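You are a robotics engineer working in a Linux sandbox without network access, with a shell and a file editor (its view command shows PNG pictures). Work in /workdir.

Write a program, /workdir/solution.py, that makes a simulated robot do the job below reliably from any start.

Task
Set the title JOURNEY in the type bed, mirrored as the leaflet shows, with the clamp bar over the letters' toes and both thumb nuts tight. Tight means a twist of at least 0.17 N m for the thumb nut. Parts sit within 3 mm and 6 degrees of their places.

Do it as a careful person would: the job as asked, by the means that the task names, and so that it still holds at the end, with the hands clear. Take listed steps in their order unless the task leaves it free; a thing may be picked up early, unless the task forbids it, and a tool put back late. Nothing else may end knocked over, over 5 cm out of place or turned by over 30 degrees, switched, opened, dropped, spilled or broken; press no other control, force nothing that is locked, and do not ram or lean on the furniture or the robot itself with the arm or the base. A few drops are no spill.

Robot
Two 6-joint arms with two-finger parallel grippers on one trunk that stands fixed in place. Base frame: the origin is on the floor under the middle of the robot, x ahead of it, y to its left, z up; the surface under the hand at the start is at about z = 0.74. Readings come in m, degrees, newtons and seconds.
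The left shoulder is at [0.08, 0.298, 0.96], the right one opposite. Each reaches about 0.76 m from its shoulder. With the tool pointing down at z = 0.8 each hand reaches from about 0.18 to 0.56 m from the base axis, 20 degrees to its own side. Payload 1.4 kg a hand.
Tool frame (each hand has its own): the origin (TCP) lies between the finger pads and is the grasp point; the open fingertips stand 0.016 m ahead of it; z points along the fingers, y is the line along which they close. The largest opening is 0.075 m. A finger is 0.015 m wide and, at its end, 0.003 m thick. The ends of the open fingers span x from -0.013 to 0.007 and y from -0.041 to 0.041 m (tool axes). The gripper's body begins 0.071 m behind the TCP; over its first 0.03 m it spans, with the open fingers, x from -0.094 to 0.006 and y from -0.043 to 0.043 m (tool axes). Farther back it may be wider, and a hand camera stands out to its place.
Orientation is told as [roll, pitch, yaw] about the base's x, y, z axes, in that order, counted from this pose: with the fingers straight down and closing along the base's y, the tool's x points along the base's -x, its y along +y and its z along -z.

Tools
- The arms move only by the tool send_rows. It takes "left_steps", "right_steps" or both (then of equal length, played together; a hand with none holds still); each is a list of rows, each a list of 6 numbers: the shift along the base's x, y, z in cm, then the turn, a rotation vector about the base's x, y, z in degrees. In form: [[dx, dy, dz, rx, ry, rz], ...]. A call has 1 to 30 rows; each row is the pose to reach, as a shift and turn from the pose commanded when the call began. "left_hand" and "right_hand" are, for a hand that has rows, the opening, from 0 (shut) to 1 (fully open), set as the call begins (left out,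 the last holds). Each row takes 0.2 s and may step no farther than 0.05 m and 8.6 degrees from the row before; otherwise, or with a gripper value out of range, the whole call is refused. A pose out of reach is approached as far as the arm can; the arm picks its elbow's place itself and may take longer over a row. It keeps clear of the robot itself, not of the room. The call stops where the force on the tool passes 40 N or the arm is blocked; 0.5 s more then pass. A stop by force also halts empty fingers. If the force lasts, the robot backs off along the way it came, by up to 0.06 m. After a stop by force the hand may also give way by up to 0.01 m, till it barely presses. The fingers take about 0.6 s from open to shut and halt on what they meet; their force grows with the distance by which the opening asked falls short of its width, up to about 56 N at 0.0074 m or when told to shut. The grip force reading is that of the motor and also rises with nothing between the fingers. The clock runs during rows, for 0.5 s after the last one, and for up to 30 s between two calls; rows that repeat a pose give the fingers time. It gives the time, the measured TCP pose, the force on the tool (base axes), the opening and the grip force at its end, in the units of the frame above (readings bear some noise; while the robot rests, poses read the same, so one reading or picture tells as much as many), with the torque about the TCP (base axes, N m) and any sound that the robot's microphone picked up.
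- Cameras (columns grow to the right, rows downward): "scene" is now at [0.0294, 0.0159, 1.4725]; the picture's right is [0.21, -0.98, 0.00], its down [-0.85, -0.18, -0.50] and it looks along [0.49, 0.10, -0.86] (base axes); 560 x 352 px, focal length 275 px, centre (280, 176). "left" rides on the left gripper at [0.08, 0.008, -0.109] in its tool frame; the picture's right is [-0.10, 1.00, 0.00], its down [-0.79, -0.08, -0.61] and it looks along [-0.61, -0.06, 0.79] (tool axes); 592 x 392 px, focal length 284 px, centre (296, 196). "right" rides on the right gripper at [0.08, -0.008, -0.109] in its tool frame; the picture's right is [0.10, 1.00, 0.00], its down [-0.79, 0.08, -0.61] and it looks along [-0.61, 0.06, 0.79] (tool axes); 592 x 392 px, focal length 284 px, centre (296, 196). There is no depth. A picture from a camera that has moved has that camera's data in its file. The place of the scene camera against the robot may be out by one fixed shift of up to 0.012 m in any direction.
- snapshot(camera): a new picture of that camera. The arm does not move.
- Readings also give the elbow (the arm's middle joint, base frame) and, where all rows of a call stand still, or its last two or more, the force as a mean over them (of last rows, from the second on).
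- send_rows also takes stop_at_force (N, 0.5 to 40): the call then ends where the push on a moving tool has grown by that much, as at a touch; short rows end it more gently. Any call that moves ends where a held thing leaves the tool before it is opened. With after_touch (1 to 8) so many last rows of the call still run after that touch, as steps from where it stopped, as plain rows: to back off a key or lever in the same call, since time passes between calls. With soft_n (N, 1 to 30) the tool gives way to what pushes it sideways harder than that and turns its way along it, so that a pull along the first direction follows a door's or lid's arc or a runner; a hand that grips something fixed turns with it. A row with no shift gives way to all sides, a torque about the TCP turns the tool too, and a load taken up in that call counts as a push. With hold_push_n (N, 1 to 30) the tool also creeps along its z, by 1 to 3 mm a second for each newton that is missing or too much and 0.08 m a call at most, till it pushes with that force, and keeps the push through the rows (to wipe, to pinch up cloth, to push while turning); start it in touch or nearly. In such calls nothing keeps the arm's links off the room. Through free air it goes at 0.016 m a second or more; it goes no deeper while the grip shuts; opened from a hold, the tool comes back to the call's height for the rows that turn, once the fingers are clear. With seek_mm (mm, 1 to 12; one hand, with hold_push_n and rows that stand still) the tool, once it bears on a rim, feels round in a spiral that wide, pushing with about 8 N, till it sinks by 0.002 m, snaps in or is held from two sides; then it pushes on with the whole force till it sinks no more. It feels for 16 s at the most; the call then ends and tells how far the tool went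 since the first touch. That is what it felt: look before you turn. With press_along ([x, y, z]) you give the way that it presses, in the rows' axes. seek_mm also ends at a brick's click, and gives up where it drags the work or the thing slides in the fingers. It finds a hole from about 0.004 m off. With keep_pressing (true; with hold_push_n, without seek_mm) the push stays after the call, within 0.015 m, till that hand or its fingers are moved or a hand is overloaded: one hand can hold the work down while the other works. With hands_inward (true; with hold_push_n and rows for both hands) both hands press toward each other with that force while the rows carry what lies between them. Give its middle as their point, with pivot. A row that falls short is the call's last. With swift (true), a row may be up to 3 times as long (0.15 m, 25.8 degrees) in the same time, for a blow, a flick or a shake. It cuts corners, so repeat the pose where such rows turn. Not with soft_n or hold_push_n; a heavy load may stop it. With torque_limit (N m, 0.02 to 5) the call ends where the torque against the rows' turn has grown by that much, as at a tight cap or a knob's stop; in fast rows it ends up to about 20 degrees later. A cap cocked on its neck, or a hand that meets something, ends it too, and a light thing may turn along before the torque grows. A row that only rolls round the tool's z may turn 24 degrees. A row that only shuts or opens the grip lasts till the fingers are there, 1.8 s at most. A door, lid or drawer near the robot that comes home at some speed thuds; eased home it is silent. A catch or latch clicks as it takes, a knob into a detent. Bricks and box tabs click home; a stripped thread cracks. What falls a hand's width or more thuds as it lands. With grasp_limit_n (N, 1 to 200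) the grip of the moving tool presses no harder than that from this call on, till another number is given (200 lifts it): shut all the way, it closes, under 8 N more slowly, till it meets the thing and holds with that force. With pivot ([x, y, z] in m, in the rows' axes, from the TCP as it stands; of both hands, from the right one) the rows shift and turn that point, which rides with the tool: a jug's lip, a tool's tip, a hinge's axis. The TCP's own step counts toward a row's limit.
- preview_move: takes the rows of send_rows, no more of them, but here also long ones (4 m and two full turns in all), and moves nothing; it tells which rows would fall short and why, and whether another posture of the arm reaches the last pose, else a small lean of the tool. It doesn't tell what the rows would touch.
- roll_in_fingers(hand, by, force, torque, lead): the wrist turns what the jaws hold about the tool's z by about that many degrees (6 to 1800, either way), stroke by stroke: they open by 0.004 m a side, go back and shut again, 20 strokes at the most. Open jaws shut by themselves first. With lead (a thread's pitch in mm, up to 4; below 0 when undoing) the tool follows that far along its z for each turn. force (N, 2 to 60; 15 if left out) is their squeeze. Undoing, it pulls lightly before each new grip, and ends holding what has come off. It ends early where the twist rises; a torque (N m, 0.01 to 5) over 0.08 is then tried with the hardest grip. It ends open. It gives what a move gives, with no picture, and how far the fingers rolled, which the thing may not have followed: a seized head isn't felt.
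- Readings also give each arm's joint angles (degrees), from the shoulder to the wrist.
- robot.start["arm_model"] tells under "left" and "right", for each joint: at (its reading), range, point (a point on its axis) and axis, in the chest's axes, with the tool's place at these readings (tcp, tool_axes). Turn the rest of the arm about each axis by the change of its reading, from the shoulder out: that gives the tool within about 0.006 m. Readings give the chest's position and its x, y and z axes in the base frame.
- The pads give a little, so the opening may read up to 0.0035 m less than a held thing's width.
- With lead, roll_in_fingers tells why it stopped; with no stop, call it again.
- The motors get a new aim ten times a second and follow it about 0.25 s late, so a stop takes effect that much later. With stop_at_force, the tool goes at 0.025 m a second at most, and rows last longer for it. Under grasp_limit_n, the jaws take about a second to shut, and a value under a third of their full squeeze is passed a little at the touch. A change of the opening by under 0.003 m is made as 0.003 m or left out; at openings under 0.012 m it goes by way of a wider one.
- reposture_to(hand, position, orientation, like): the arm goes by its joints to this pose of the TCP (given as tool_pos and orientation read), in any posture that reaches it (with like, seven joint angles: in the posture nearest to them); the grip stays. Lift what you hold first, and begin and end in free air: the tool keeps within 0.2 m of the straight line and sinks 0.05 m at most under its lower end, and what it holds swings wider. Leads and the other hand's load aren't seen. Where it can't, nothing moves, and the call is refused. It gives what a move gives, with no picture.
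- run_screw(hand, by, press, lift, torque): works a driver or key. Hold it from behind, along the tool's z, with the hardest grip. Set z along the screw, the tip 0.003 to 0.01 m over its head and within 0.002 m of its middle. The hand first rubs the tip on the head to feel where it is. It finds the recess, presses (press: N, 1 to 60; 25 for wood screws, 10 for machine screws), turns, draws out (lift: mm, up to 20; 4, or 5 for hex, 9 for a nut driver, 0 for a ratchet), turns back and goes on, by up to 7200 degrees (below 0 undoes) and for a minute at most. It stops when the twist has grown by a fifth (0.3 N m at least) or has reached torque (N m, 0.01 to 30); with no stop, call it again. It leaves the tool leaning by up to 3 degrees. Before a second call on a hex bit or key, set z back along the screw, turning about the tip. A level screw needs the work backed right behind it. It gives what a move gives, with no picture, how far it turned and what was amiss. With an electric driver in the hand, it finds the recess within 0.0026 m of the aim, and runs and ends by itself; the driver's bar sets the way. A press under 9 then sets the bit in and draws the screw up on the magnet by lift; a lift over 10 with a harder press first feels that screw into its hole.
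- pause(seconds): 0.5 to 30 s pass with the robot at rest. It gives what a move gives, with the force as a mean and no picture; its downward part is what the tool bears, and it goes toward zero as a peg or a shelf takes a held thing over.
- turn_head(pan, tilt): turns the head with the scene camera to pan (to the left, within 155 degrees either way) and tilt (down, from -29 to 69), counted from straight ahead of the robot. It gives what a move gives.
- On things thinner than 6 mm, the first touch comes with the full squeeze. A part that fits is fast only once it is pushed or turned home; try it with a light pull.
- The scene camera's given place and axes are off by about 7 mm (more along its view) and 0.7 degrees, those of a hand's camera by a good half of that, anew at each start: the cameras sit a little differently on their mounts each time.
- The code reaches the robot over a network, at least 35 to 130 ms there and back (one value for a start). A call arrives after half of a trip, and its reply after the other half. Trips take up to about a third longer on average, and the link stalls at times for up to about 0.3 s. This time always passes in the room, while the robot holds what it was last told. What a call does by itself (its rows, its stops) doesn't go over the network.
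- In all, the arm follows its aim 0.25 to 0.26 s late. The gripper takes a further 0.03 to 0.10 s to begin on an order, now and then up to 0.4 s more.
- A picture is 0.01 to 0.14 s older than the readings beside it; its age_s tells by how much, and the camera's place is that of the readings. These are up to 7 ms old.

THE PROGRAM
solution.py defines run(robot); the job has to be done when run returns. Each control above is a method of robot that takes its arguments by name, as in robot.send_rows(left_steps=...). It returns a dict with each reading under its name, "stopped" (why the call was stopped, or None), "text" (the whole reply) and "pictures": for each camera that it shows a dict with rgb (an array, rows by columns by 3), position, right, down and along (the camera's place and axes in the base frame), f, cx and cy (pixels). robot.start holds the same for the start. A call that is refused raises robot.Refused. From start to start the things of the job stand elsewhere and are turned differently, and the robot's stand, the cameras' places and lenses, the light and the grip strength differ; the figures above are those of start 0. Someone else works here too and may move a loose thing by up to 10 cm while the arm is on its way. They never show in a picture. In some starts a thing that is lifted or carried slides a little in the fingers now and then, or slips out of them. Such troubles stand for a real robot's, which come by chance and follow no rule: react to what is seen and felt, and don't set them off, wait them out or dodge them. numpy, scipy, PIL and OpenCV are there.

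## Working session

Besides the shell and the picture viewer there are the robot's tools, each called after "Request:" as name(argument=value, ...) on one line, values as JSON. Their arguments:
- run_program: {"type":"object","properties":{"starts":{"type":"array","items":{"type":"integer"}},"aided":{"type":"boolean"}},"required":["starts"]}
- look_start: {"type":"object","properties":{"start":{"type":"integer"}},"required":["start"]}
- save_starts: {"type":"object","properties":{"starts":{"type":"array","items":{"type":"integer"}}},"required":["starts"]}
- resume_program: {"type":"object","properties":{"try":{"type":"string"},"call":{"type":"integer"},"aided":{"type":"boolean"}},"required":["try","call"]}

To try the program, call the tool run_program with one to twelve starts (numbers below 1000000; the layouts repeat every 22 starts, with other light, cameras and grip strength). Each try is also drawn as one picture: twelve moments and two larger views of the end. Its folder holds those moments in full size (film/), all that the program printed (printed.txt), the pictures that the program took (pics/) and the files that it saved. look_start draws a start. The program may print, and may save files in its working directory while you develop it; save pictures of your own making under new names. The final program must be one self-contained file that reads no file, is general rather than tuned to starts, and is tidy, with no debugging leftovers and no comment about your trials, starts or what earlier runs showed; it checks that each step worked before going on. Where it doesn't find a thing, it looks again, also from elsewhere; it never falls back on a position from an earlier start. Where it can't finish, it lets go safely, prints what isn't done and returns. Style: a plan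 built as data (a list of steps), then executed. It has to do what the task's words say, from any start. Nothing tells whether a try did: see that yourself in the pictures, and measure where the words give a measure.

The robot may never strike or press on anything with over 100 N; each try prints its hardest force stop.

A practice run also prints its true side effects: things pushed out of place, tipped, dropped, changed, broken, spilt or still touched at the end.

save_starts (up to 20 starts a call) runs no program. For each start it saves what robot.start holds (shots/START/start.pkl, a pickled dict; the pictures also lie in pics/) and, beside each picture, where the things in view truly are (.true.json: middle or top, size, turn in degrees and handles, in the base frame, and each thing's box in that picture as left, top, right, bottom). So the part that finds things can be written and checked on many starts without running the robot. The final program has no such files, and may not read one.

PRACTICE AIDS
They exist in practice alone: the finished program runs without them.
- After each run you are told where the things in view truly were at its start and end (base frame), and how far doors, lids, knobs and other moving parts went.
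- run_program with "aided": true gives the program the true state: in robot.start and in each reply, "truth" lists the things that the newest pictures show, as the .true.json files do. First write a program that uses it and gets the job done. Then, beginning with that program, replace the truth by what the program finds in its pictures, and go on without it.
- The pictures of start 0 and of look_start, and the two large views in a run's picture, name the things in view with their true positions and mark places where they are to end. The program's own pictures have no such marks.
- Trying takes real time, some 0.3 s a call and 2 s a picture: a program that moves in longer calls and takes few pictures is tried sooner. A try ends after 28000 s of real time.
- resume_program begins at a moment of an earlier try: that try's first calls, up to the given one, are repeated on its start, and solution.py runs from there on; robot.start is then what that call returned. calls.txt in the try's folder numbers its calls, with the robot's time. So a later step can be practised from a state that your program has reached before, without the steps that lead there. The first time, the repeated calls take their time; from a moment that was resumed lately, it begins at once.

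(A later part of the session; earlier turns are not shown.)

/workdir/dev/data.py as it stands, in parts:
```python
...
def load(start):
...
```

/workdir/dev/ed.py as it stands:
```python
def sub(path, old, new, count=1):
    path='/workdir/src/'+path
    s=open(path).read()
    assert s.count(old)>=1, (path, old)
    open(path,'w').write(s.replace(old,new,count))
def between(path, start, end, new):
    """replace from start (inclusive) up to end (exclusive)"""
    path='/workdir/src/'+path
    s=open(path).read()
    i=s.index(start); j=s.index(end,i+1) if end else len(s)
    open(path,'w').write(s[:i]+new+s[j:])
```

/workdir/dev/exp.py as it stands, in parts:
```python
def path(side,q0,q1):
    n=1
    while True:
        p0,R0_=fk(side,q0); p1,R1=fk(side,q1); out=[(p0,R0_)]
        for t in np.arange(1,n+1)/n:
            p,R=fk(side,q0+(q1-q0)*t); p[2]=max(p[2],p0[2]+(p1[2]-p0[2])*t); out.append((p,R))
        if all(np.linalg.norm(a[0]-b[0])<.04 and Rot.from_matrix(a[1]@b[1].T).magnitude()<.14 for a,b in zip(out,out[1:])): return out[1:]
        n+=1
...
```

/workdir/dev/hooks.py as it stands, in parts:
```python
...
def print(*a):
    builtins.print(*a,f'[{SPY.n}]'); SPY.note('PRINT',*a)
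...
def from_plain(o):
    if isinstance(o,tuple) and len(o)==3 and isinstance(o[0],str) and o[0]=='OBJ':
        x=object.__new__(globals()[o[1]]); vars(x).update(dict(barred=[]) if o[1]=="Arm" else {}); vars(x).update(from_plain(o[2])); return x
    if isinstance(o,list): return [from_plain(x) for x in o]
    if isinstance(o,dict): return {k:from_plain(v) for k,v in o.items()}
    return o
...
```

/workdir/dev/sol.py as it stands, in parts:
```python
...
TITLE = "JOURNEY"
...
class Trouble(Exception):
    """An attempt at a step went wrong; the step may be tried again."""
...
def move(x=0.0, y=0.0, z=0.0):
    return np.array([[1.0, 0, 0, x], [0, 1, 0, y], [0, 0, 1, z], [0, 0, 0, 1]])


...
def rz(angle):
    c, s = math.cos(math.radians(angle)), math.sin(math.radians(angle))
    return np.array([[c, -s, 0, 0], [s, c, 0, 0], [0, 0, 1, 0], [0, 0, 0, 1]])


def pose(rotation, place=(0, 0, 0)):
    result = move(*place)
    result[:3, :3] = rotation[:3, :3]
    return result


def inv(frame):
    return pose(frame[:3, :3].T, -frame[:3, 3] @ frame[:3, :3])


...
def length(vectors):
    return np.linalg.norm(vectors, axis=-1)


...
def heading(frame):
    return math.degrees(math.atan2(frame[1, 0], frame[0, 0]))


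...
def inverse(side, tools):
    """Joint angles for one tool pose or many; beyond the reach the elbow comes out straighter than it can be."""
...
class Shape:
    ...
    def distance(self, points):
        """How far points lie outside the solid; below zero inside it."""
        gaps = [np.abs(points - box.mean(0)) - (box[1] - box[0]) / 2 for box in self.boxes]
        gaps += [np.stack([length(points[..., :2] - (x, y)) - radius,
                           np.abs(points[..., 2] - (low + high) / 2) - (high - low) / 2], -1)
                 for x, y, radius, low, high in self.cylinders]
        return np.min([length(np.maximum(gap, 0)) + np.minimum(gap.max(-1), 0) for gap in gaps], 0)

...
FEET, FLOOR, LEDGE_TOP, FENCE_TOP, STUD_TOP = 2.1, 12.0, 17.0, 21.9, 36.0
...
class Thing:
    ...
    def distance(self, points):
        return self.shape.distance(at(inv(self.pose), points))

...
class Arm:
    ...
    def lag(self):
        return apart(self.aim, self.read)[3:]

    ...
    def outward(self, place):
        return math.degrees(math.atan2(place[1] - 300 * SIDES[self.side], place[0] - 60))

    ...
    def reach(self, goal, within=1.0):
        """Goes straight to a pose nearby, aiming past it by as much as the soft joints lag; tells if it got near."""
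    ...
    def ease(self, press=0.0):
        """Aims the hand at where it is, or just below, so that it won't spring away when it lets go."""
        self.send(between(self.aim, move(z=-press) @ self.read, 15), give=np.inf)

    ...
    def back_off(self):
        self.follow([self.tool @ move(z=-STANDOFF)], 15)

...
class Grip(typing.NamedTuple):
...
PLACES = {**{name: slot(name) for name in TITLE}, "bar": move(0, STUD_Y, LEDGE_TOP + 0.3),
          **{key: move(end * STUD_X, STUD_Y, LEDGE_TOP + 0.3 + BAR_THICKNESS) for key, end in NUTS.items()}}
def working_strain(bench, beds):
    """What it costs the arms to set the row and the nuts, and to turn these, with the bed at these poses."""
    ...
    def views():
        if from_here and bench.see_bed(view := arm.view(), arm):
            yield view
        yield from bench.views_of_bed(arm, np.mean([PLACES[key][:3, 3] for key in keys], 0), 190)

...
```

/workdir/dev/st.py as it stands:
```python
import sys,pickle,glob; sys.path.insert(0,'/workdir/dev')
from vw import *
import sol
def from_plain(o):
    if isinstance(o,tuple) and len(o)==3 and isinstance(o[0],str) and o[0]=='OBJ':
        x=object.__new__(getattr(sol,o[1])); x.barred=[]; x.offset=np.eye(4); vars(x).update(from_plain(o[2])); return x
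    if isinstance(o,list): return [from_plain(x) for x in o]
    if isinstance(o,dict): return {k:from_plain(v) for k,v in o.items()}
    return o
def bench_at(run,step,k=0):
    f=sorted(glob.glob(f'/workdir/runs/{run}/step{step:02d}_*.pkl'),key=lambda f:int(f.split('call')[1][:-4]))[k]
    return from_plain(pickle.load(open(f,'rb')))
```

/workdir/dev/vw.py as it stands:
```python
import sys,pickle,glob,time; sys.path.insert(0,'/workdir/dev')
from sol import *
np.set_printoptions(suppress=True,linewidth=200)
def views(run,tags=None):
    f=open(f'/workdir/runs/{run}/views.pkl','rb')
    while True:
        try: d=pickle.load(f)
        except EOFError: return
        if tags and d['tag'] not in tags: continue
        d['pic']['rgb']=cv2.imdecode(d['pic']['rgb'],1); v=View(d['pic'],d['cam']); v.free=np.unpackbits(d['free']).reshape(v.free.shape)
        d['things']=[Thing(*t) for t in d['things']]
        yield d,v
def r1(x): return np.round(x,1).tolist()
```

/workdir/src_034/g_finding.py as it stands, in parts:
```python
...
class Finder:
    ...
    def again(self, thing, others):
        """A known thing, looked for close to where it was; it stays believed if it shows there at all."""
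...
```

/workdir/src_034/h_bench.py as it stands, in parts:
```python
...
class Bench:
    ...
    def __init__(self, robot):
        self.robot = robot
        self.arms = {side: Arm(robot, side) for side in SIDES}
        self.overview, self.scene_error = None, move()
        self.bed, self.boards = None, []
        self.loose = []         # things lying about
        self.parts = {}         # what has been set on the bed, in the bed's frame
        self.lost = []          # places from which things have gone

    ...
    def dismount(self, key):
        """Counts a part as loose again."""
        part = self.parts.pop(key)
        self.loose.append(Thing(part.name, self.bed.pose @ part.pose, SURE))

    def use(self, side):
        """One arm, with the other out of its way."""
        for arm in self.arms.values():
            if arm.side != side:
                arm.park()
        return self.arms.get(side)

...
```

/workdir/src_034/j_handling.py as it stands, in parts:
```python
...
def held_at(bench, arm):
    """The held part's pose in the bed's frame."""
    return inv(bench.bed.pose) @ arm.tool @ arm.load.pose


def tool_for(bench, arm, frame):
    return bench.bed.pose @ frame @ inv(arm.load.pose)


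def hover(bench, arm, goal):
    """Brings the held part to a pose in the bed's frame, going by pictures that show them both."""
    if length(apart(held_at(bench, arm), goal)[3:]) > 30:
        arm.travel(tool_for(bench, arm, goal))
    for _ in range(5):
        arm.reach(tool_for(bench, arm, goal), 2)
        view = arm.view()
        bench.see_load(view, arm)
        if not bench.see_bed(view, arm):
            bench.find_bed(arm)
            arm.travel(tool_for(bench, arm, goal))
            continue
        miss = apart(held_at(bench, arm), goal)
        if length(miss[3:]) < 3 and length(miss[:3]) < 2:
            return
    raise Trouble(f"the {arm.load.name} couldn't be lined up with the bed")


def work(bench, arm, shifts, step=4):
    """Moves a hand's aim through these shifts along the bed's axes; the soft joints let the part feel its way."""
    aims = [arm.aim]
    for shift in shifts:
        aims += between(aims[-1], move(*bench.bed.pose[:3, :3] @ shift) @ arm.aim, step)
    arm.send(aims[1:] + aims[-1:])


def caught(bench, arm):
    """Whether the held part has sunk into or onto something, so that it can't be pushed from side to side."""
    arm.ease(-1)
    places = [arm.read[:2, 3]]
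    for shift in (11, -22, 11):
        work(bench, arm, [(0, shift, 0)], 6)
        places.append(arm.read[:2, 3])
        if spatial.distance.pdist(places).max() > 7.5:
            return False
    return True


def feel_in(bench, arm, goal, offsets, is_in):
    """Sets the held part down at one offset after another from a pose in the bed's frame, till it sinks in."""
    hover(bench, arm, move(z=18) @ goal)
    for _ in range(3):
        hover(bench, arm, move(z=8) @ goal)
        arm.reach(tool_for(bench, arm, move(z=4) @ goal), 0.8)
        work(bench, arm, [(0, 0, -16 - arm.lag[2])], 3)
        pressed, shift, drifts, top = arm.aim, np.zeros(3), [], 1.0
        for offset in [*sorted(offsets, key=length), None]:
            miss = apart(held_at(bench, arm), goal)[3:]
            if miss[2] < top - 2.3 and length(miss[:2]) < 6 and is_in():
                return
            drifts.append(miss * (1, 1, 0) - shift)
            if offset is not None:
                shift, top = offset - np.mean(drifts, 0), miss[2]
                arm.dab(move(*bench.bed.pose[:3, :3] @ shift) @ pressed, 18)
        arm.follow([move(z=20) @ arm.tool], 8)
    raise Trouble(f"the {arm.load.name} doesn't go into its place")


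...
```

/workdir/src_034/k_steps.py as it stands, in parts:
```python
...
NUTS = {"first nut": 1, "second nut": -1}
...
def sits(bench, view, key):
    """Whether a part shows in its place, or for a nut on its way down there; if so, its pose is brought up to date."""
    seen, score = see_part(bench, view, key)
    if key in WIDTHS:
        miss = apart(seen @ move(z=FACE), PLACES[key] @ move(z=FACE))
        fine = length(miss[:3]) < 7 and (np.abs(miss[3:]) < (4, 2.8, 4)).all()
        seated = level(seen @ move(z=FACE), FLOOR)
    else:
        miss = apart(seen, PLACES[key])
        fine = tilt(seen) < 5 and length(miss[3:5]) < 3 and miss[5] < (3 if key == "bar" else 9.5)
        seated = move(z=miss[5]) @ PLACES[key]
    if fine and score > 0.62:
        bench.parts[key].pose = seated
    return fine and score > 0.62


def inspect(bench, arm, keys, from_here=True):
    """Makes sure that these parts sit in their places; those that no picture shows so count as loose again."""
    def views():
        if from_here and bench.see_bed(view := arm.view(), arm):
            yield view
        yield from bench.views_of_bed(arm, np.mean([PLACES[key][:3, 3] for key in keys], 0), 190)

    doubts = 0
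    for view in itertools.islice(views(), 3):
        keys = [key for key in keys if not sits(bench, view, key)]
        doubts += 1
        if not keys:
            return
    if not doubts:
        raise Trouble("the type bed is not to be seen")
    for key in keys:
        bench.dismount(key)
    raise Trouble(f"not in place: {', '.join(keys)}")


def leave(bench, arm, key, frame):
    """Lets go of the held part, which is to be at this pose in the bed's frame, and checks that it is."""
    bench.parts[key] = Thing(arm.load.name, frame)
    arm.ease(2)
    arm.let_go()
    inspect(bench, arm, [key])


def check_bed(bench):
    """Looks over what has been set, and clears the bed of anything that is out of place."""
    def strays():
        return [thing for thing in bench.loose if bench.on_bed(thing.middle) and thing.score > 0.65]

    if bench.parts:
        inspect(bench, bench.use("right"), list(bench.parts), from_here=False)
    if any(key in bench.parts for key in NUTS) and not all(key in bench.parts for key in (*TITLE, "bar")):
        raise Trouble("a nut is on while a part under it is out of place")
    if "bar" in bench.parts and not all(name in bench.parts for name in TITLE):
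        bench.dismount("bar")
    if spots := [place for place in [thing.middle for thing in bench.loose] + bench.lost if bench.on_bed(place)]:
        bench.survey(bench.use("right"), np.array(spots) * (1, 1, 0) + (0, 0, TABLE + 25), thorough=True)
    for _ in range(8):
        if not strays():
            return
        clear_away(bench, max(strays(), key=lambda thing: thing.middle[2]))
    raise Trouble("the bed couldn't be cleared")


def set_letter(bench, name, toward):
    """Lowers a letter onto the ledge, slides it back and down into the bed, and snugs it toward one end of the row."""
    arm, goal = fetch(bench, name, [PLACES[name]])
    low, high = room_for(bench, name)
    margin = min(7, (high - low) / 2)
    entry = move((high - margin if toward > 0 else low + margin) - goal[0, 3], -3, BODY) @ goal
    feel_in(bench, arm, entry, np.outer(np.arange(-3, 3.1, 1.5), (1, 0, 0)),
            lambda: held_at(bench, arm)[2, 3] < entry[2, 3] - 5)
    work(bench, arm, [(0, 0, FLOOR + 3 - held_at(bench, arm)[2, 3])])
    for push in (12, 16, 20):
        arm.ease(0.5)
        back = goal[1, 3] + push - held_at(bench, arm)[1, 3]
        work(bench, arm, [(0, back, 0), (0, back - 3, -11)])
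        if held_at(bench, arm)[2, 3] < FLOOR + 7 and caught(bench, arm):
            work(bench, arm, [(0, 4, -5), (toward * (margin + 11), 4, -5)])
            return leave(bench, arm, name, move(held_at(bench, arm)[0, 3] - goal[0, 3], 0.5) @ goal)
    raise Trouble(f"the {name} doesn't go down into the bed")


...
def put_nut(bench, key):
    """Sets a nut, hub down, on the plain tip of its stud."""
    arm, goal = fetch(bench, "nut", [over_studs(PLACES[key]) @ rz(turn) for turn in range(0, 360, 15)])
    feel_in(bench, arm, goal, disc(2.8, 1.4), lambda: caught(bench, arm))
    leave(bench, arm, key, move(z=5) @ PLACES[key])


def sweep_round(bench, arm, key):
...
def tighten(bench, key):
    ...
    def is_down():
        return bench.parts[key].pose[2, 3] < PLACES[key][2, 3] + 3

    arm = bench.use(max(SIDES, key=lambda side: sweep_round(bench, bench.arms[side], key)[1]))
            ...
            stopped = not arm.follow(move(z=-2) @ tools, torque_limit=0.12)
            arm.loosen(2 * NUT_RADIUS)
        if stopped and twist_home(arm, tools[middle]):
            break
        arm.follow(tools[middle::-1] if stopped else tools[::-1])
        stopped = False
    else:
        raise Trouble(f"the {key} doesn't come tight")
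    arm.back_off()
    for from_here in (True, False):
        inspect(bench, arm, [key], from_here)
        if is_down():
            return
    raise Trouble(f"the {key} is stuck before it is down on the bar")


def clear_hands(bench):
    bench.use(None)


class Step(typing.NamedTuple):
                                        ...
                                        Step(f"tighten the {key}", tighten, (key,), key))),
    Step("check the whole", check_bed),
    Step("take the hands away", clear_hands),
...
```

```bash
cd /workdir; cat > /tmp/q.py <<'E'
import sys; sys.path.insert(0,'/workdir/dev')
from st import *
from sol import *
np.set_printoptions(suppress=True,precision=1,linewidth=200)
V=views('034_start106',None) if 0 else None
import pickle
f=open('/workdir/runs/034_start106/views.pkl','rb'); L=[]
while True:
    try: L.append(pickle.load(f))
    except EOFError: break
b=bench_at('034_start106',14,0); arm=b.arms['right']
for v in L:
    if 512<=v['n']<=520 and v['tag']=='bed':
        tool=v['cam']@inv(arm.mount)
        told=arm.told(tool)
        print(v['n'],told[:3,3],inverse('right',told),inverse('right',tool))
t=pose(told,(421,7,797))
for d in (-11,-5,0,5,11,15): print(d,inverse('right',move(d,-d*.1)@t))
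print(arm.zero, working_strain(b,np.array([b.bed.pose])))
E
python3 /tmp/q.py; python3 -c "
import pickle
s=pickle.load(open('/workdir/shots/0/start.pkl','rb')); 
for j in s['arm_model']['right']['joints'] if 'joints' in s['arm_model']['right'] else [s['arm_model']['right']]: print(j)
"
```

```text
514 [419.3   1.8 820.1] [38.  66.9 37.8 77.1 91.6 29.1] [38.9 59.9 50.5 66.6 91.5 29.9]
516 [421.6   6.8 818.9] [38.4 67.5 36.7 76.7 92.  29.4] [39.3 60.3 49.7 66.1 91.9 30.3]
518 [422.7   9.1 810.5] [38.5 68.2 37.2 75.3 91.9 29.5] [39.4 61.1 50.1 64.6 91.8 30.4]
-11 [39.3 64.1 48.4 68.2 91.9 30.3]
-5 [38.8 65.7 45.1 69.8 91.9 29.9]
0 [38.4 67.3 42.  71.3 91.9 29.5]
5 [38.1 69.  38.6 73.  91.9 29.1]
11 [37.6 71.5 33.6 75.4 91.9 28.6]
15 [37.3 73.6 29.5 77.5 92.  28.3]
[-0.5 -0.1  0.5 -5.2 -0.2 -0.5] [0.4]
{'at': [46.0, 20.85, 0.0, 84.46, 74.5, 89.64, 45.94], 'range': [[-148.0, 173.0], [-88.0, 118.0], [0.0, 0.0], [2.0, 175.0], [-88.0, 88.0], [2.0, 178.0], [-118.0, 118.0]], 'point': [[0.06, -0.3, -0.0409], [0.0739, -0.2856, 0.0], [0.0739, -0.2856, 0.0], [0.1391, -0.218, 0.2467], [0.3143, -0.0366, 0.2399], [0.3419, -0.0081, 0.1661], [0.3144, -0.0362, 0.1306]], 'axis': [[0.0, 0.0, 1.0], [-0.7193, 0.6947, 0.0], [0.0, 0.0, 0.0], [-0.7193, 0.6947, 0.0], [-0.7193, 0.6947, 0.0], [-0.6947, -0.7193, -0.0034], [-0.0021, 0.0068, -1.0]], 'slides': [False, False, False, False, False, False, False], 'tcp': [0.2701, -0.0354, -0.0003], 'tool_axes': [[-1.0, -0.001, 0.0021], [-0.001, 1.0, 0.0068], [-0.0021, 0.0068, -1.0]]}
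```

```bash
cd /workdir; cat > solution.py <<'E'
import numpy as np
def show(tag,r): print(tag,r['time_s'],r['right_tool_pos'],r['right_orientation'],r['right_joint angles'] if 'right_joint angles' in r else [v for k,v in r.items() if 'right' in k and 'joint' in k],r['right_contact_force'],r['right_elbow'],r['stopped'])
def run(robot):
    show('start',robot.start)
    rows=[[2.19*k/4,-.21*k/4,0,0,0,0] for k in (1,2,3,4,4)]
    print(robot.preview_move(right_steps=rows)['text'][:600])
    r=robot.send_rows(right_steps=rows); show('go',r); print(r['text'][:700])
    for i in range(6): show('p',robot.pause(seconds=0.5))
E
```

```text
(no output)
```

Request:
resume_program(try="034_start106", call=524)

```text
start 106: the program ran to its end; ended at 909 s after 8 calls; force stops 0; side effects: type nut1 is still touched; picture: runs/035_start106/film.png
truly, at the start (base frame, m): type bed middle [0.409, -0.094, 0.758], turned 84.0 degrees; wood letter middle [0.46, 0.15, 0.76], turned -17.0 degrees; wood letter middle [0.467, 0.244, 0.757], turned -161.0 degrees; wood letter middle [0.575, 0.233, 0.76], turned 146.0 degrees; wood letter middle [0.388, 0.095, 0.752], turned 0.0 degrees; wood letter middle [0.364, 0.23, 0.752], turned -60.0 degrees; wood letter middle [0.523, 0.245, 0.756], turned 45.0 degrees; wood letter middle [0.575, 0.051, 0.76], turned -42.0 degrees; clamp bar middle [0.531, -0.35, 0.763], turned -119.0 degrees; thumb nut middle [0.459, -0.518, 0.752], turned 4.0 degrees; thumb nut middle [0.388, -0.274, 0.75], turned -171.0 degrees; spare letter middle [0.433, 0.08, 0.76], turned -96.0 degrees; clamp board middle [0.462, -0.38, 0.744], turned -91.0 degrees; spare letter middle [0.497, 0.2, 0.76], turned -87.0 degrees; letter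 board middle [0.5, 0.14, 0.744], turned -90.0 degrees
truly, at the end (base frame, m): type bed middle [0.397, -0.083, 0.758], turned 85.0 degrees; wood letter middle [0.392, -0.019, 0.764], turned 85.0 degrees; wood letter middle [0.39, -0.038, 0.764], turned 85.0 degrees; wood letter middle [0.388, -0.059, 0.764], turned 85.0 degrees; wood letter middle [0.386, -0.079, 0.764], turned 85.0 degrees; wood letter middle [0.385, -0.1, 0.764], turned 84.0 degrees; wood letter middle [0.382, -0.121, 0.764], turned 85.0 degrees; wood letter middle [0.38, -0.142, 0.764], turned 85.0 degrees; clamp bar middle [0.412, -0.084, 0.772], turned -95.0 degrees; thumb nut middle [0.283, -0.163, 0.751], turned -12.0 degrees; thumb nut middle [0.421, 0.016, 0.78], turned -160.0 degrees; spare letter middle [0.433, 0.08, 0.76], turned -96.0 degrees; letter board middle [0.5, 0.14, 0.744], turned -90.0 degrees; spare letter middle [0.497, 0.2, 0.76], turned -87.0 degrees; title leaflet middle [0.749, -0.057, 0.873], turned -86.0 degrees; clamp board middle [0.462, -0.38, 0.744], turned -91.0 degrees
start 900.2 [0.4188, 0.007, 0.7971] [-2.0, -1.0, 8.6] [38.7, 65.6, 0.0, 45.2, 69.3, 92.3, 30.1] [2.0, -0.3, -0.6] [0.263, -0.1371, 1.0689] None
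every row is in reach
go 901.9 [0.4117, -0.0026, 0.7855] [-5.0, 5.6, 9.0] [38.2, 76.7, 0.0, 27.4, 83.3, 91.6, 29.0] [2.7, 2.6, -1.1] [0.2779, -0.129, 1.0209] None
time_s: 901.9
left_tool_pos: [0.2203, 0.5305, 0.9492]
left_orientation: [0.1, 0.1, 50.0]
left_contact_force: [0.8, 0.5, 0.0]
left_torque: [-0.02, 0.02, -0.01]
left_finger_gap: 0.0363
left_gripper_force: 0.1
left_joint angles: [-54.4, 11.9, 0.0, 98.5, 69.7, 90.1, -4.4]
left_elbow: [0.1031, 0.36, 1.218]
right_tool_pos: [0.4117, -0.0026, 0.7855]
right_orientation: [-5.0, 5.6, 9.0]
right_contact_force: [2.7, 2.6, -1.1]
right_torque: [-0.07, 0.06, -0.06]
right_finger_gap: 0.0238
right_gripper_force: 23.3
right_joint angles: [38.2, 76.7, 0.0, 27.4, 83.3, 91.6, 29.0]
right_elbow: [0.2779, -0.129, 1.0209]
right joints allow a turn about the tool's z of: [90.0, -10.0]
chest position: [0.0001, -0.0001
p 902.9 [0.4264, 0.009, 0.7987] [-2.6, 1.2, 9.2] [38.1, 74.9, 0.0, 26.8, 80.6, 91.6, 29.0] [3.4, 3.5, 3.0] [0.276, -0.13, 1.029] None
p 904.0 [0.4264, 0.009, 0.7987] [-2.5, 1.2, 9.2] [38.1, 74.9, 0.0, 26.8, 80.6, 91.6, 29.0] [2.4, 2.5, 3.2] [0.276, -0.13, 1.029] None
p 905.1 [0.4265, 0.009, 0.7987] [-2.5, 1.2, 9.2] [38.1, 74.9, 0.0, 26.9, 80.6, 91.6, 29.0] [2.8, 3.2, 3.3] [0.276, -0.13, 1.029] None
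p 906.4 [0.4265, 0.009, 0.7987] [-2.5, 1.2, 9.2] [38.1, 74.9, 0.0, 26.9, 80.6, 91.6, 29.0] [2.7, 3.1, 2.8] [0.276, -0.13, 1.029] None
p 907.4 [0.4265, 0.0089, 0.7987] [-2.5, 1.2, 9.1] [38.1, 74.8, 0.0, 26.9, 80.5, 91.6, 29.0] [3.0, 3.8, 2.5] [0.276, -0.13, 1.029] None
p 908.5 [0.4265, 0.0089, 0.7987] [-2.5, 1.2, 9.1] [38.1, 74.8, 0.0, 26.9, 80.5, 91.6, 29.0] [2.3, 3.3, 2.2] [0.276, -0.13, 1.029] None
```

```bash
cd /workdir; cat > /tmp/q.py <<'E'
import glob,re,numpy as np
np.set_printoptions(suppress=True,precision=1,linewidth=220)
S={}
for f in sorted(glob.glob('/workdir/runs/03[34]_*/trace.txt')):
    step=None; rows=[]; bedscore=None
    for l in open(f):
        m=re.match(r'\s+# STEP (\d+)',l)
        if m: step=int(m[1])
        m=re.match(r'\s+# bed \w+ ([\d.]+)',l)
        if m: bedscore=float(m[1])
        m=re.match(r'\s+# part ([\w ]+?) (\[.*\]) ([-\d.]+)',l)
        if m: rows.append((step,m[1],eval(m[2]),float(m[3]),bedscore))
    S[f.split('/')[-2]]=rows
for k,rows in S.items():
    print(k[4:],'bar',[r[2][5] for r in rows if r[1]=='bar'],'| n1',[(r[0],r[2][5]) for r in rows if r[1]=='first nut' and r[0]>=14],'| n2',[r[2][5] for r in rows if r[1]=='second nut'])
E
python3 /tmp/q.py | sed 's/, /,/g'
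```

```text
start73 bar [0.3,0.5,0.7] | n1 [(14,6.2),(15,8.6),(15,2.1),(18,1.4)] | n2 [6.9,8.4,2.8,-0.0]
start75 bar [-0.0,0.7,3.0,3.9,2.7] | n1 [(14,8.8),(15,7.7),(15,2.7),(18,4.5)] | n2 [6.6,6.9,2.3,0.4]
start80 bar [0.7,0.9,0.5] | n1 [(14,6.0),(15,6.7),(15,0.9),(18,0.1)] | n2 [8.6,7.6,2.8,0.9]
start82 bar [1.0,0.9,1.6] | n1 [(14,8.5),(15,6.6),(15,2.7),(18,0.4)] | n2 [6.9,7.5,1.1,1.4]
start83 bar [0.3,0.4,0.7] | n1 [(14,5.9),(15,8.1),(15,1.7),(18,1.5)] | n2 [7.3,8.7,1.5,0.8]
start84 bar [0.4,0.8,0.6,0.6,0.8,0.7,0.6,0.6,0.4] | n1 [(14,8.6),(15,7.0),(15,0.7),(18,0.5)] | n2 [6.3,7.8,1.4,0.5]
start85 bar [0.3,0.4,0.1] | n1 [(14,8.8),(15,7.8),(15,1.8),(18,-0.2)] | n2 [6.9,7.2,1.9,0.8]
start86 bar [0.4,-0.7,-5.2,-0.7] | n1 [(14,6.6),(15,7.5),(15,2.9),(18,2.0)] | n2 [5.3,7.4,1.3,1.7]
start87 bar [1.0,1.1,2.2] | n1 [(14,6.5),(15,7.1),(15,1.7),(18,0.2)] | n2 [8.1,8.1,1.2,-0.4]
start88 bar [0.1,0.1,-0.4] | n1 [(14,6.2),(15,6.9),(15,1.5),(18,0.9)] | n2 [7.3,6.6,2.1,0.7]
start89 bar [0.2,1.1,1.8] | n1 [(14,6.5),(15,7.8),(15,1.6),(18,1.3)] | n2 [6.8,8.0,0.8,-0.3]
start90 bar [1.2,1.4,1.4] | n1 [(14,7.7),(15,5.2),(15,1.4),(18,1.3)] | n2 [5.7,8.1,1.6,0.4]
start101 bar [0.3,0.7,0.8] | n1 [(14,8.6),(15,5.0),(15,0.9),(18,-0.4)] | n2 [10.0,9.0,6.9,1.1,1.4]
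start103 bar [0.3,0.2,0.6] | n1 [(14,6.1),(15,7.7),(15,1.6),(18,0.1)] | n2 [7.9,6.6,1.1,0.2]
start106 bar [-0.2,1.2,1.1,1.1,1.1,0.8] | n1 [(14,6.8),(15,6.9),(15,0.9),(18,0.2)] | n2 [6.2,6.8,1.1,0.5]
start91 bar [] | n1 [] | n2 []
start92 bar [0.8,0.2,0.9] | n1 [(14,7.5),(15,6.9),(15,2.1),(18,1.0)] | n2 [6.2,8.4,1.7,0.6]
start93 bar [0.2,0.2,0.2] | n1 [(14,7.3),(15,6.6),(15,2.0),(18,0.3)] | n2 [7.4,7.2,2.4,0.6]
start94 bar [1.0,0.4,1.3] | n1 [(14,8.4),(15,6.5),(15,1.6),(18,0.9)] | n2 [6.8,6.9,-0.1,1.4]
start95 bar [] | n1 [] | n2 []
start96 bar [-0.4,-0.7,0.4] | n1 [(14,5.7),(15,5.4),(15,1.7),(18,0.5)] | n2 [6.0,6.0,2.4,0.9]
start97 bar [-0.0,1.0,3.7,3.2,3.8] | n1 [(14,7.8),(15,7.3),(15,1.5),(18,3.6)] | n2 [6.6,6.6,1.4,0.8,0.4,1.0,0.6,1.4,1.5,1.5]
start98 bar [] | n1 [] | n2 []
start99 bar [2.5,0.9,1.0,1.1,0.9,2.1] | n1 [(14,7.8),(15,8.3),(15,1.7),(18,2.2)] | n2 [7.4,6.1,1.9,1.5]
```

```bash
cd /workdir; cat > /tmp/q.py <<'E'
import glob,re,sys,numpy as np
for f in sorted(glob.glob(f'/workdir/runs/{sys.argv[1]}_*/trace.txt')):
    L=open(f).read().split('\n'); out=[]; step=None
    for i,l in enumerate(L):
        m=re.match(r'\s+# STEP (\d+) set the (\w)',l)
        if 'STEP' in l: step=m[2] if m else None
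        if step and 'caught True' in l:
            h0=[x for x in L[i-4:i] if '# held' in x][-1]; h1=[x for x in L[i:i+12] if '# held' in x]
            p=[x for x in L[i:i+22] if f'# part {step}' in x]
            if not p or not h1: continue
            a=eval(h0.split('held')[1].split('lag')[0]); b=eval(h1[-1].split('held')[1].split('lag')[0]); lag=eval(h1[-1].split('lag')[1])
            c=eval(p[0][p[0].index('['):p[0].index(']')+1])
            out.append(f'{step} {b[3]-a[3]:+.1f} lag{np.hypot(*lag[3:5]):.0f} t{b[1]:.0f} m{c[3]:+.1f}')
    print(f.split('/')[-2][9:],' | '.join(out[:11]))
E
python3 /tmp/q.py 034; python3 /tmp/q.py 033; python3 - <<'E'
import sys; sys.path.insert(0,'/workdir/dev')
from sol import *
print({k:PLACES[k][0,3] for k in TITLE})
E
```

```text
101 J +10.5 lag7 t1 m+1.5 | O +11.5 lag7 t0 m+1.8 | U +10.4 lag8 t1 m+1.6 | R +8.8 lag9 t0 m+0.1 | Y -5.7 lag12 t-2 m+0.7 | E -11.2 lag7 t-0 m-1.8 | N +4.1 lag8 t1 m+1.0
103 J +8.9 lag9 t1 m+0.5 | O +9.2 lag8 t1 m+1.8 | U +7.5 lag9 t1 m+1.1 | R +7.1 lag11 t2 m+0.3 | Y -4.7 lag14 t-2 m-1.9 | E -9.6 lag10 t-2 m-0.7 | N +1.4 lag10 t1 m-0.2
106 J +7.9 lag11 t2 m+0.8 | O +8.7 lag10 t2 m+0.5 | U +10.0 lag10 t2 m+0.1 | R +10.1 lag10 t2 m-1.2 | Y -1.6 lag15 t-1 m+1.3 | E -6.7 lag11 t-0 m+1.0 | N +2.9 lag9 t2 m+0.1
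91 J +6.1 lag12 t1 m-3.1 | O +5.3 lag13 t2 m-8.1 | O +4.7 lag14 t2 m-9.1 | O +2.8 lag16 t2 m-10.8 | O +4.7 lag13 t2 m-9.4 | O +4.8 lag14 t2 m-8.1 | O +2.7 lag15 t2 m-11.0 | O +5.3 lag13 t2 m-10.0
92 J +4.6 lag13 t2 m+1.0 | O +4.1 lag13 t2 m-0.4 | U +4.2 lag13 t2 m-1.0 | R +10.7 lag9 t1 m+0.1 | Y -5.3 lag12 t-2 m-0.5 | E -4.2 lag13 t-2 m+3.6 | N +1.2 lag9 t2 m-1.0
93 J +7.4 lag12 t3 m-0.9 | O +8.3 lag11 t3 m-2.9 | U +7.7 lag12 t3 m-7.2 | O +9.7 lag11 t3 m-3.5 | O +8.7 lag11 t3 m-4.1 | O +7.1 lag12 t2 m-1.6 | U +8.0 lag11 t3 m-2.4 | R +7.3 lag11 t3 m-4.2 | R +8.5 lag11 t3 m-4.0 | Y -3.0 lag14 t-2 m+0.8 | E -4.7 lag13 t-1 m+0.2
94 J +1.9 lag15 t3 m-1.1 | O +5.7 lag12 t2 m-1.2 | U +5.7 lag13 t2 m-2.9 | R +9.7 lag9 t2 m-3.1 | Y -10.0 lag9 t-1 m-1.3 | E -6.4 lag12 t-2 m+4.7 | E -8.8 lag10 t-1 m+0.0 | N +2.0 lag9 t1 m-0.3
95 J +2.5 lag15 t2 m-4.5 | J +2.1 lag15 t3 m-4.4 | J +2.9 lag14 t3 m-6.6 | J +2.0 lag15 t3 m-3.7 | O +5.6 lag12 t2 m-7.2 | O +4.7 lag13 t2 m-9.3 | O +6.0 lag12 t2 m-9.4 | O +8.6 lag9 t2 m-7.0 | O +6.6 lag12 t2 m-9.6 | O +8.7 lag11 t2 m-7.9 | O +7.2 lag11 t2 m-7.2
96 J +4.4 lag12 t2 m+0.3 | O +2.7 lag14 t2 m-3.0 | U +5.2 lag11 t1 m-1.2 | R +5.1 lag11 t2 m-1.2 | Y -9.6 lag10 t-1 m-0.8 | E -8.1 lag12 t-2 m+4.1 | E -6.1 lag14 t-2 m+7.3 | E -6.1 lag14 t-2 m+8.2 | E -8.1 lag12 t-2 m+4.8 | E -11.4 lag10 t-1 m+1.0 | N +1.1 lag10 t1 m+1.4
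97 J +7.0 lag11 t3 m+0.5 | O +7.2 lag11 t3 m-2.6 | U +8.5 lag9 t2 m-5.7 | O +7.6 lag10 t3 m-0.0 | U +6.3 lag11 t2 m-1.6 | R +8.5 lag9 t3 m-5.4 | R +10.3 lag9 t2 m-2.6 | Y -1.3 lag16 t-3 m+2.4 | E -7.6 lag12 t-1 m+0.1 | N +0.7 lag9 t2 m+1.7
98 J +6.0 lag11 t2 m-1.7 | O +6.4 lag11 t2 m-4.9 | O +6.7 lag11 t2 m-4.1 | O +3.5 lag14 t3 m-9.1 | O +2.4 lag14 t3 m-7.9 | O +1.8 lag14 t3 m-9.2 | O +1.9 lag15 t3 m-7.5 | O +2.9 lag14 t3 m-9.4
99 J +6.8 lag10 t2 m+0.5 | O +12.1 lag8 t2 m+1.2 | U +9.1 lag8 t2 m+0.2 | R +9.4 lag9 t3 m+0.4 | Y -1.7 lag17 t-3 m+2.2 | E -7.2 lag12 t-2 m+1.5 | N +2.3 lag9 t2 m+2.2
73 J +1.0 lag8 t2 m-0.2 | O +1.4 lag8 t1 m+1.3 | U +0.6 lag9 t1 m+1.0 | R +1.7 lag8 t1 m-1.3 | Y -0.7 lag10 t-2 m-1.3 | E -0.4 lag9 t-2 m-1.6 | N +0.3 lag6 t-0 m-2.4
75 J +0.2 lag9 t2 m+0.5 | O +1.8 lag9 t2 m+1.0 | U +1.3 lag9 t1 m+0.2 | R +1.3 lag9 t2 m+0.3 | Y -0.1 lag9 t-3 m+0.2 | E -0.3 lag9 t-2 m+2.3 | N +0.3 lag5 t-0 m+0.1
80 J +1.4 lag9 t3 m+1.0 | O +1.3 lag9 t2 m+1.1 | U +0.6 lag9 t3 m+1.4 | R +1.6 lag10 t3 m+0.1 | Y -0.6 lag10 t-2 m+3.9 | E -0.1 lag10 t-1 m+2.9 | N +0.1 lag6 t1 m+1.4
82 J +1.7 lag9 t2 m+0.5 | O +1.4 lag8 t0 m+1.8 | U +1.4 lag9 t1 m+0.8 | R +0.9 lag10 t2 m-0.9 | Y -2.2 lag9 t-2 m-0.7 | E -2.2 lag9 t-2 m-0.5 | N +1.0 lag6 t-0 m-1.7
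83 J +0.2 lag10 t2 m+0.4 | O +0.2 lag9 t1 m+1.6 | U +0.5 lag9 t1 m+1.6 | R +1.2 lag9 t1 m-0.5 | Y -0.4 lag9 t-3 m-0.0 | E -0.1 lag9 t-3 m+0.7 | N +0.0 lag6 t-0 m-1.1
84 J +1.8 lag9 t2 m+0.8 | O +1.4 lag9 t3 m+0.5 | U +0.8 lag10 t2 m-0.8 | R +0.8 lag10 t2 m-0.1 | Y -1.0 lag9 t-1 m+0.4 | E -1.2 lag9 t-1 m+1.3 | N -0.6 lag6 t1 m+0.6
85 J +1.4 lag9 t1 m-0.8 | O +1.3 lag9 t1 m+1.2 | U +0.8 lag9 t1 m+0.3 | R +1.4 lag9 t1 m-1.8 | Y -2.5 lag8 t-1 m-1.0 | E -2.9 lag9 t-1 m-1.8 | N +0.0 lag5 t0 m+0.5
86 J +0.9 lag8 t1 m-0.2 | O +0.8 lag9 t1 m-1.3 | U +0.7 lag9 t1 m-2.3 | R +0.8 lag7 t0 m-0.3 | Y -1.7 lag9 t-2 m-1.3 | E -1.6 lag9 t-2 m-2.2 | N +0.6 lag6 t-1 m-1.6
87 J -0.2 lag9 t2 m+1.3 | O +0.1 lag9 t2 m+0.4 | U +0.4 lag9 t2 m-0.2 | R +0.2 lag10 t3 m+0.0 | Y -1.2 lag9 t-2 m-0.3 | E -1.7 lag9 t-2 m-2.0 | N -0.2 lag6 t1 m+1.0
88 J -0.2 lag9 t2 m+0.6 | O +0.2 lag10 t3 m-0.8 | U +0.3 lag9 t3 m-1.0 | R +0.3 lag9 t2 m+0.7 | Y -1.1 lag8 t-2 m-1.5 | E -1.5 lag9 t-1 m-0.9 | N -0.3 lag6 t1 m+0.6
89 J +1.0 lag10 t2 m+0.2 | O +1.1 lag9 t1 m+1.3 | U +1.3 lag10 t1 m+0.6 | R +1.2 lag9 t2 m-0.4 | Y -1.0 lag9 t-2 m-1.0 | E -0.4 lag9 t-2 m-1.2 | N +0.0 lag6 t-0 m-2.3
90 J +2.2 lag9 t2 m+1.0 | O +1.9 lag8 t2 m+1.4 | U +1.6 lag9 t2 m-0.2 | R +1.7 lag9 t3 m+1.4 | Y -0.8 lag9 t-2 m+1.8 | E -1.4 lag9 t-1 m+3.5 | N -1.5 lag6 t1 m+2.0
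{'J': np.float64(63.0), 'O': np.float64(44.0), 'U': np.float64(23.0), 'R': np.float64(3.0), 'N': np.float64(-18.0), 'E': np.float64(-38.0), 'Y': np.float64(-59.0)}
```

```bash
cd /workdir; cat > /tmp/e.py <<'E'
import sys; sys.path.insert(0,'/workdir/dev')
from ed import *
sub('k_steps.py','''        if held_at(bench, arm)[2, 3] < FLOOR + 7 and caught(bench, arm):
            work(bench, arm, [(0, 4, -5), (toward * (margin + 11), 4, -5)])
''','''        if held_at(bench, arm)[2, 3] < FLOOR + 7 and caught(bench, arm, heading(bench.bed.pose) + 90):
            for beyond in (9, 3):
                short = max(0, toward * (goal - held_at(bench, arm))[0, 3])
                work(bench, arm, [(toward * (short + beyond), 0, 0)])
            work(bench, arm, [(0, 4, -5)])
''')
sub('k_steps.py','''lambda: caught(bench, arm))''','''lambda: caught(arm, arm.outward(arm.read[:3, 3]) + 90))''')
sub('k_steps.py','caught(bench, arm, heading','caught(arm, heading')
between('j_handling.py','def caught(','def feel_in(','''def caught(arm, bearing):
    """Whether the held part has sunk into or onto something, so that it can't be pushed to and fro this way."""
    arm.ease(-1)
    places = [arm.read[:2, 3]]
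    for shift in (11, -22, 11):
        arm.shift(np.r_[0, 0, 0, shift * rz(bearing)[:3, 0]])
        places.append(arm.read[:2, 3])
        if spatial.distance.pdist(places).max() > 7.5:
            return False
    return True


''')
sub('j_handling.py','''    for _ in range(5):
        arm.reach(tool_for(bench, arm, goal), 2)''','''    for leeway in (1, 1, 1.25, 1.5, 2):
        arm.reach(tool_for(bench, arm, goal), 2)''')
sub('j_handling.py','length(miss[3:]) < 3 and length(miss[:3]) < 2:','length(miss[3:]) < 3 * leeway and length(miss[:3]) < 2 * leeway:')
sub('k_steps.py','miss[5] < (3 if key == "bar" else 9.5)','miss[5] < (4.5 if key == "bar" else 10.5)')
sub('k_steps.py','PLACES[key][2, 3] + 3\n','PLACES[key][2, 3] + 4\n')
sub('k_steps.py','''those that no picture shows so count as loose again."""''','''those that no picture shows so count as loose, unless held."""''')
sub('k_steps.py','''    for key in keys:
        bench.dismount(key)
    raise''','''    for key in set(keys) - bench.held_fast:
        bench.dismount(key)
    raise''')
sub('k_steps.py','''    if bench.parts:
        inspect(bench, bench.use("right"), list(bench.parts), from_here=False)
    if any(key in bench.parts for key in NUTS) and not all(key in bench.parts for key in (*TITLE, "bar")):
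        raise Trouble("a nut is on while a part under it is out of place")
''','''    if keys := [key for key in bench.parts if key not in bench.held_fast]:
        inspect(bench, bench.use("right"), keys, from_here=False)
''')
sub('k_steps.py','''    leave(bench, arm, key, move(z=5) @ PLACES[key])
''','''    leave(bench, arm, key, move(z=5) @ PLACES[key])
    bench.held_fast |= {*TITLE, "bar"}
''')
sub('k_steps.py','''    arm.back_off()
    for from_here''','''    arm.back_off()
    bench.held_fast.add(key)
    for from_here''')
sub('k_steps.py','''def clear_hands(bench):''','''def check_whole(bench):
    inspect(bench, bench.use("right"), list(bench.parts), from_here=False)


def clear_hands(bench):''')
sub('k_steps.py','Step("check the whole", check_bed)','Step("check the whole", check_whole)')
sub('h_bench.py','''        self.lost = []  ''','''        self.held_fast = set()  # the parts that a nut keeps from being taken off again
        self.lost = []  ''')
E
python3 /tmp/e.py; sed -i 's/dict(barred=\[\]) if o\[1\]=="Arm" else {}/dict(barred=[]) if o[1]=="Arm" else dict(held_fast=set()) if o[1]=="Bench" else {}/' dev/hooks.py; grep -n "held_fast" src/*.py dev/hooks.py | cut -c1-160; ./build.sh dev/hooks.py /tmp/opt.py; cat src/c_vision.py src/e_calibration.py src/f_overview.py src/g_finding.py | head -0
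```

```text
src/h_bench.py:23:        self.held_fast = set()  # the parts that a nut keeps from being taken off again
src/k_steps.py:177:    for key in set(keys) - bench.held_fast:
src/k_steps.py:195:    if keys := [key for key in bench.parts if key not in bench.held_fast]:
src/k_steps.py:254:    bench.held_fast |= {*TITLE, "bar"}
src/k_steps.py:306:    bench.held_fast.add(key)
dev/hooks.py:83:        x=object.__new__(globals()[o[1]]); vars(x).update(dict(barred=[]) if o[1]=="Arm" else dict(held_fast=set()) if o[1]=="Bench" else {}); v
```

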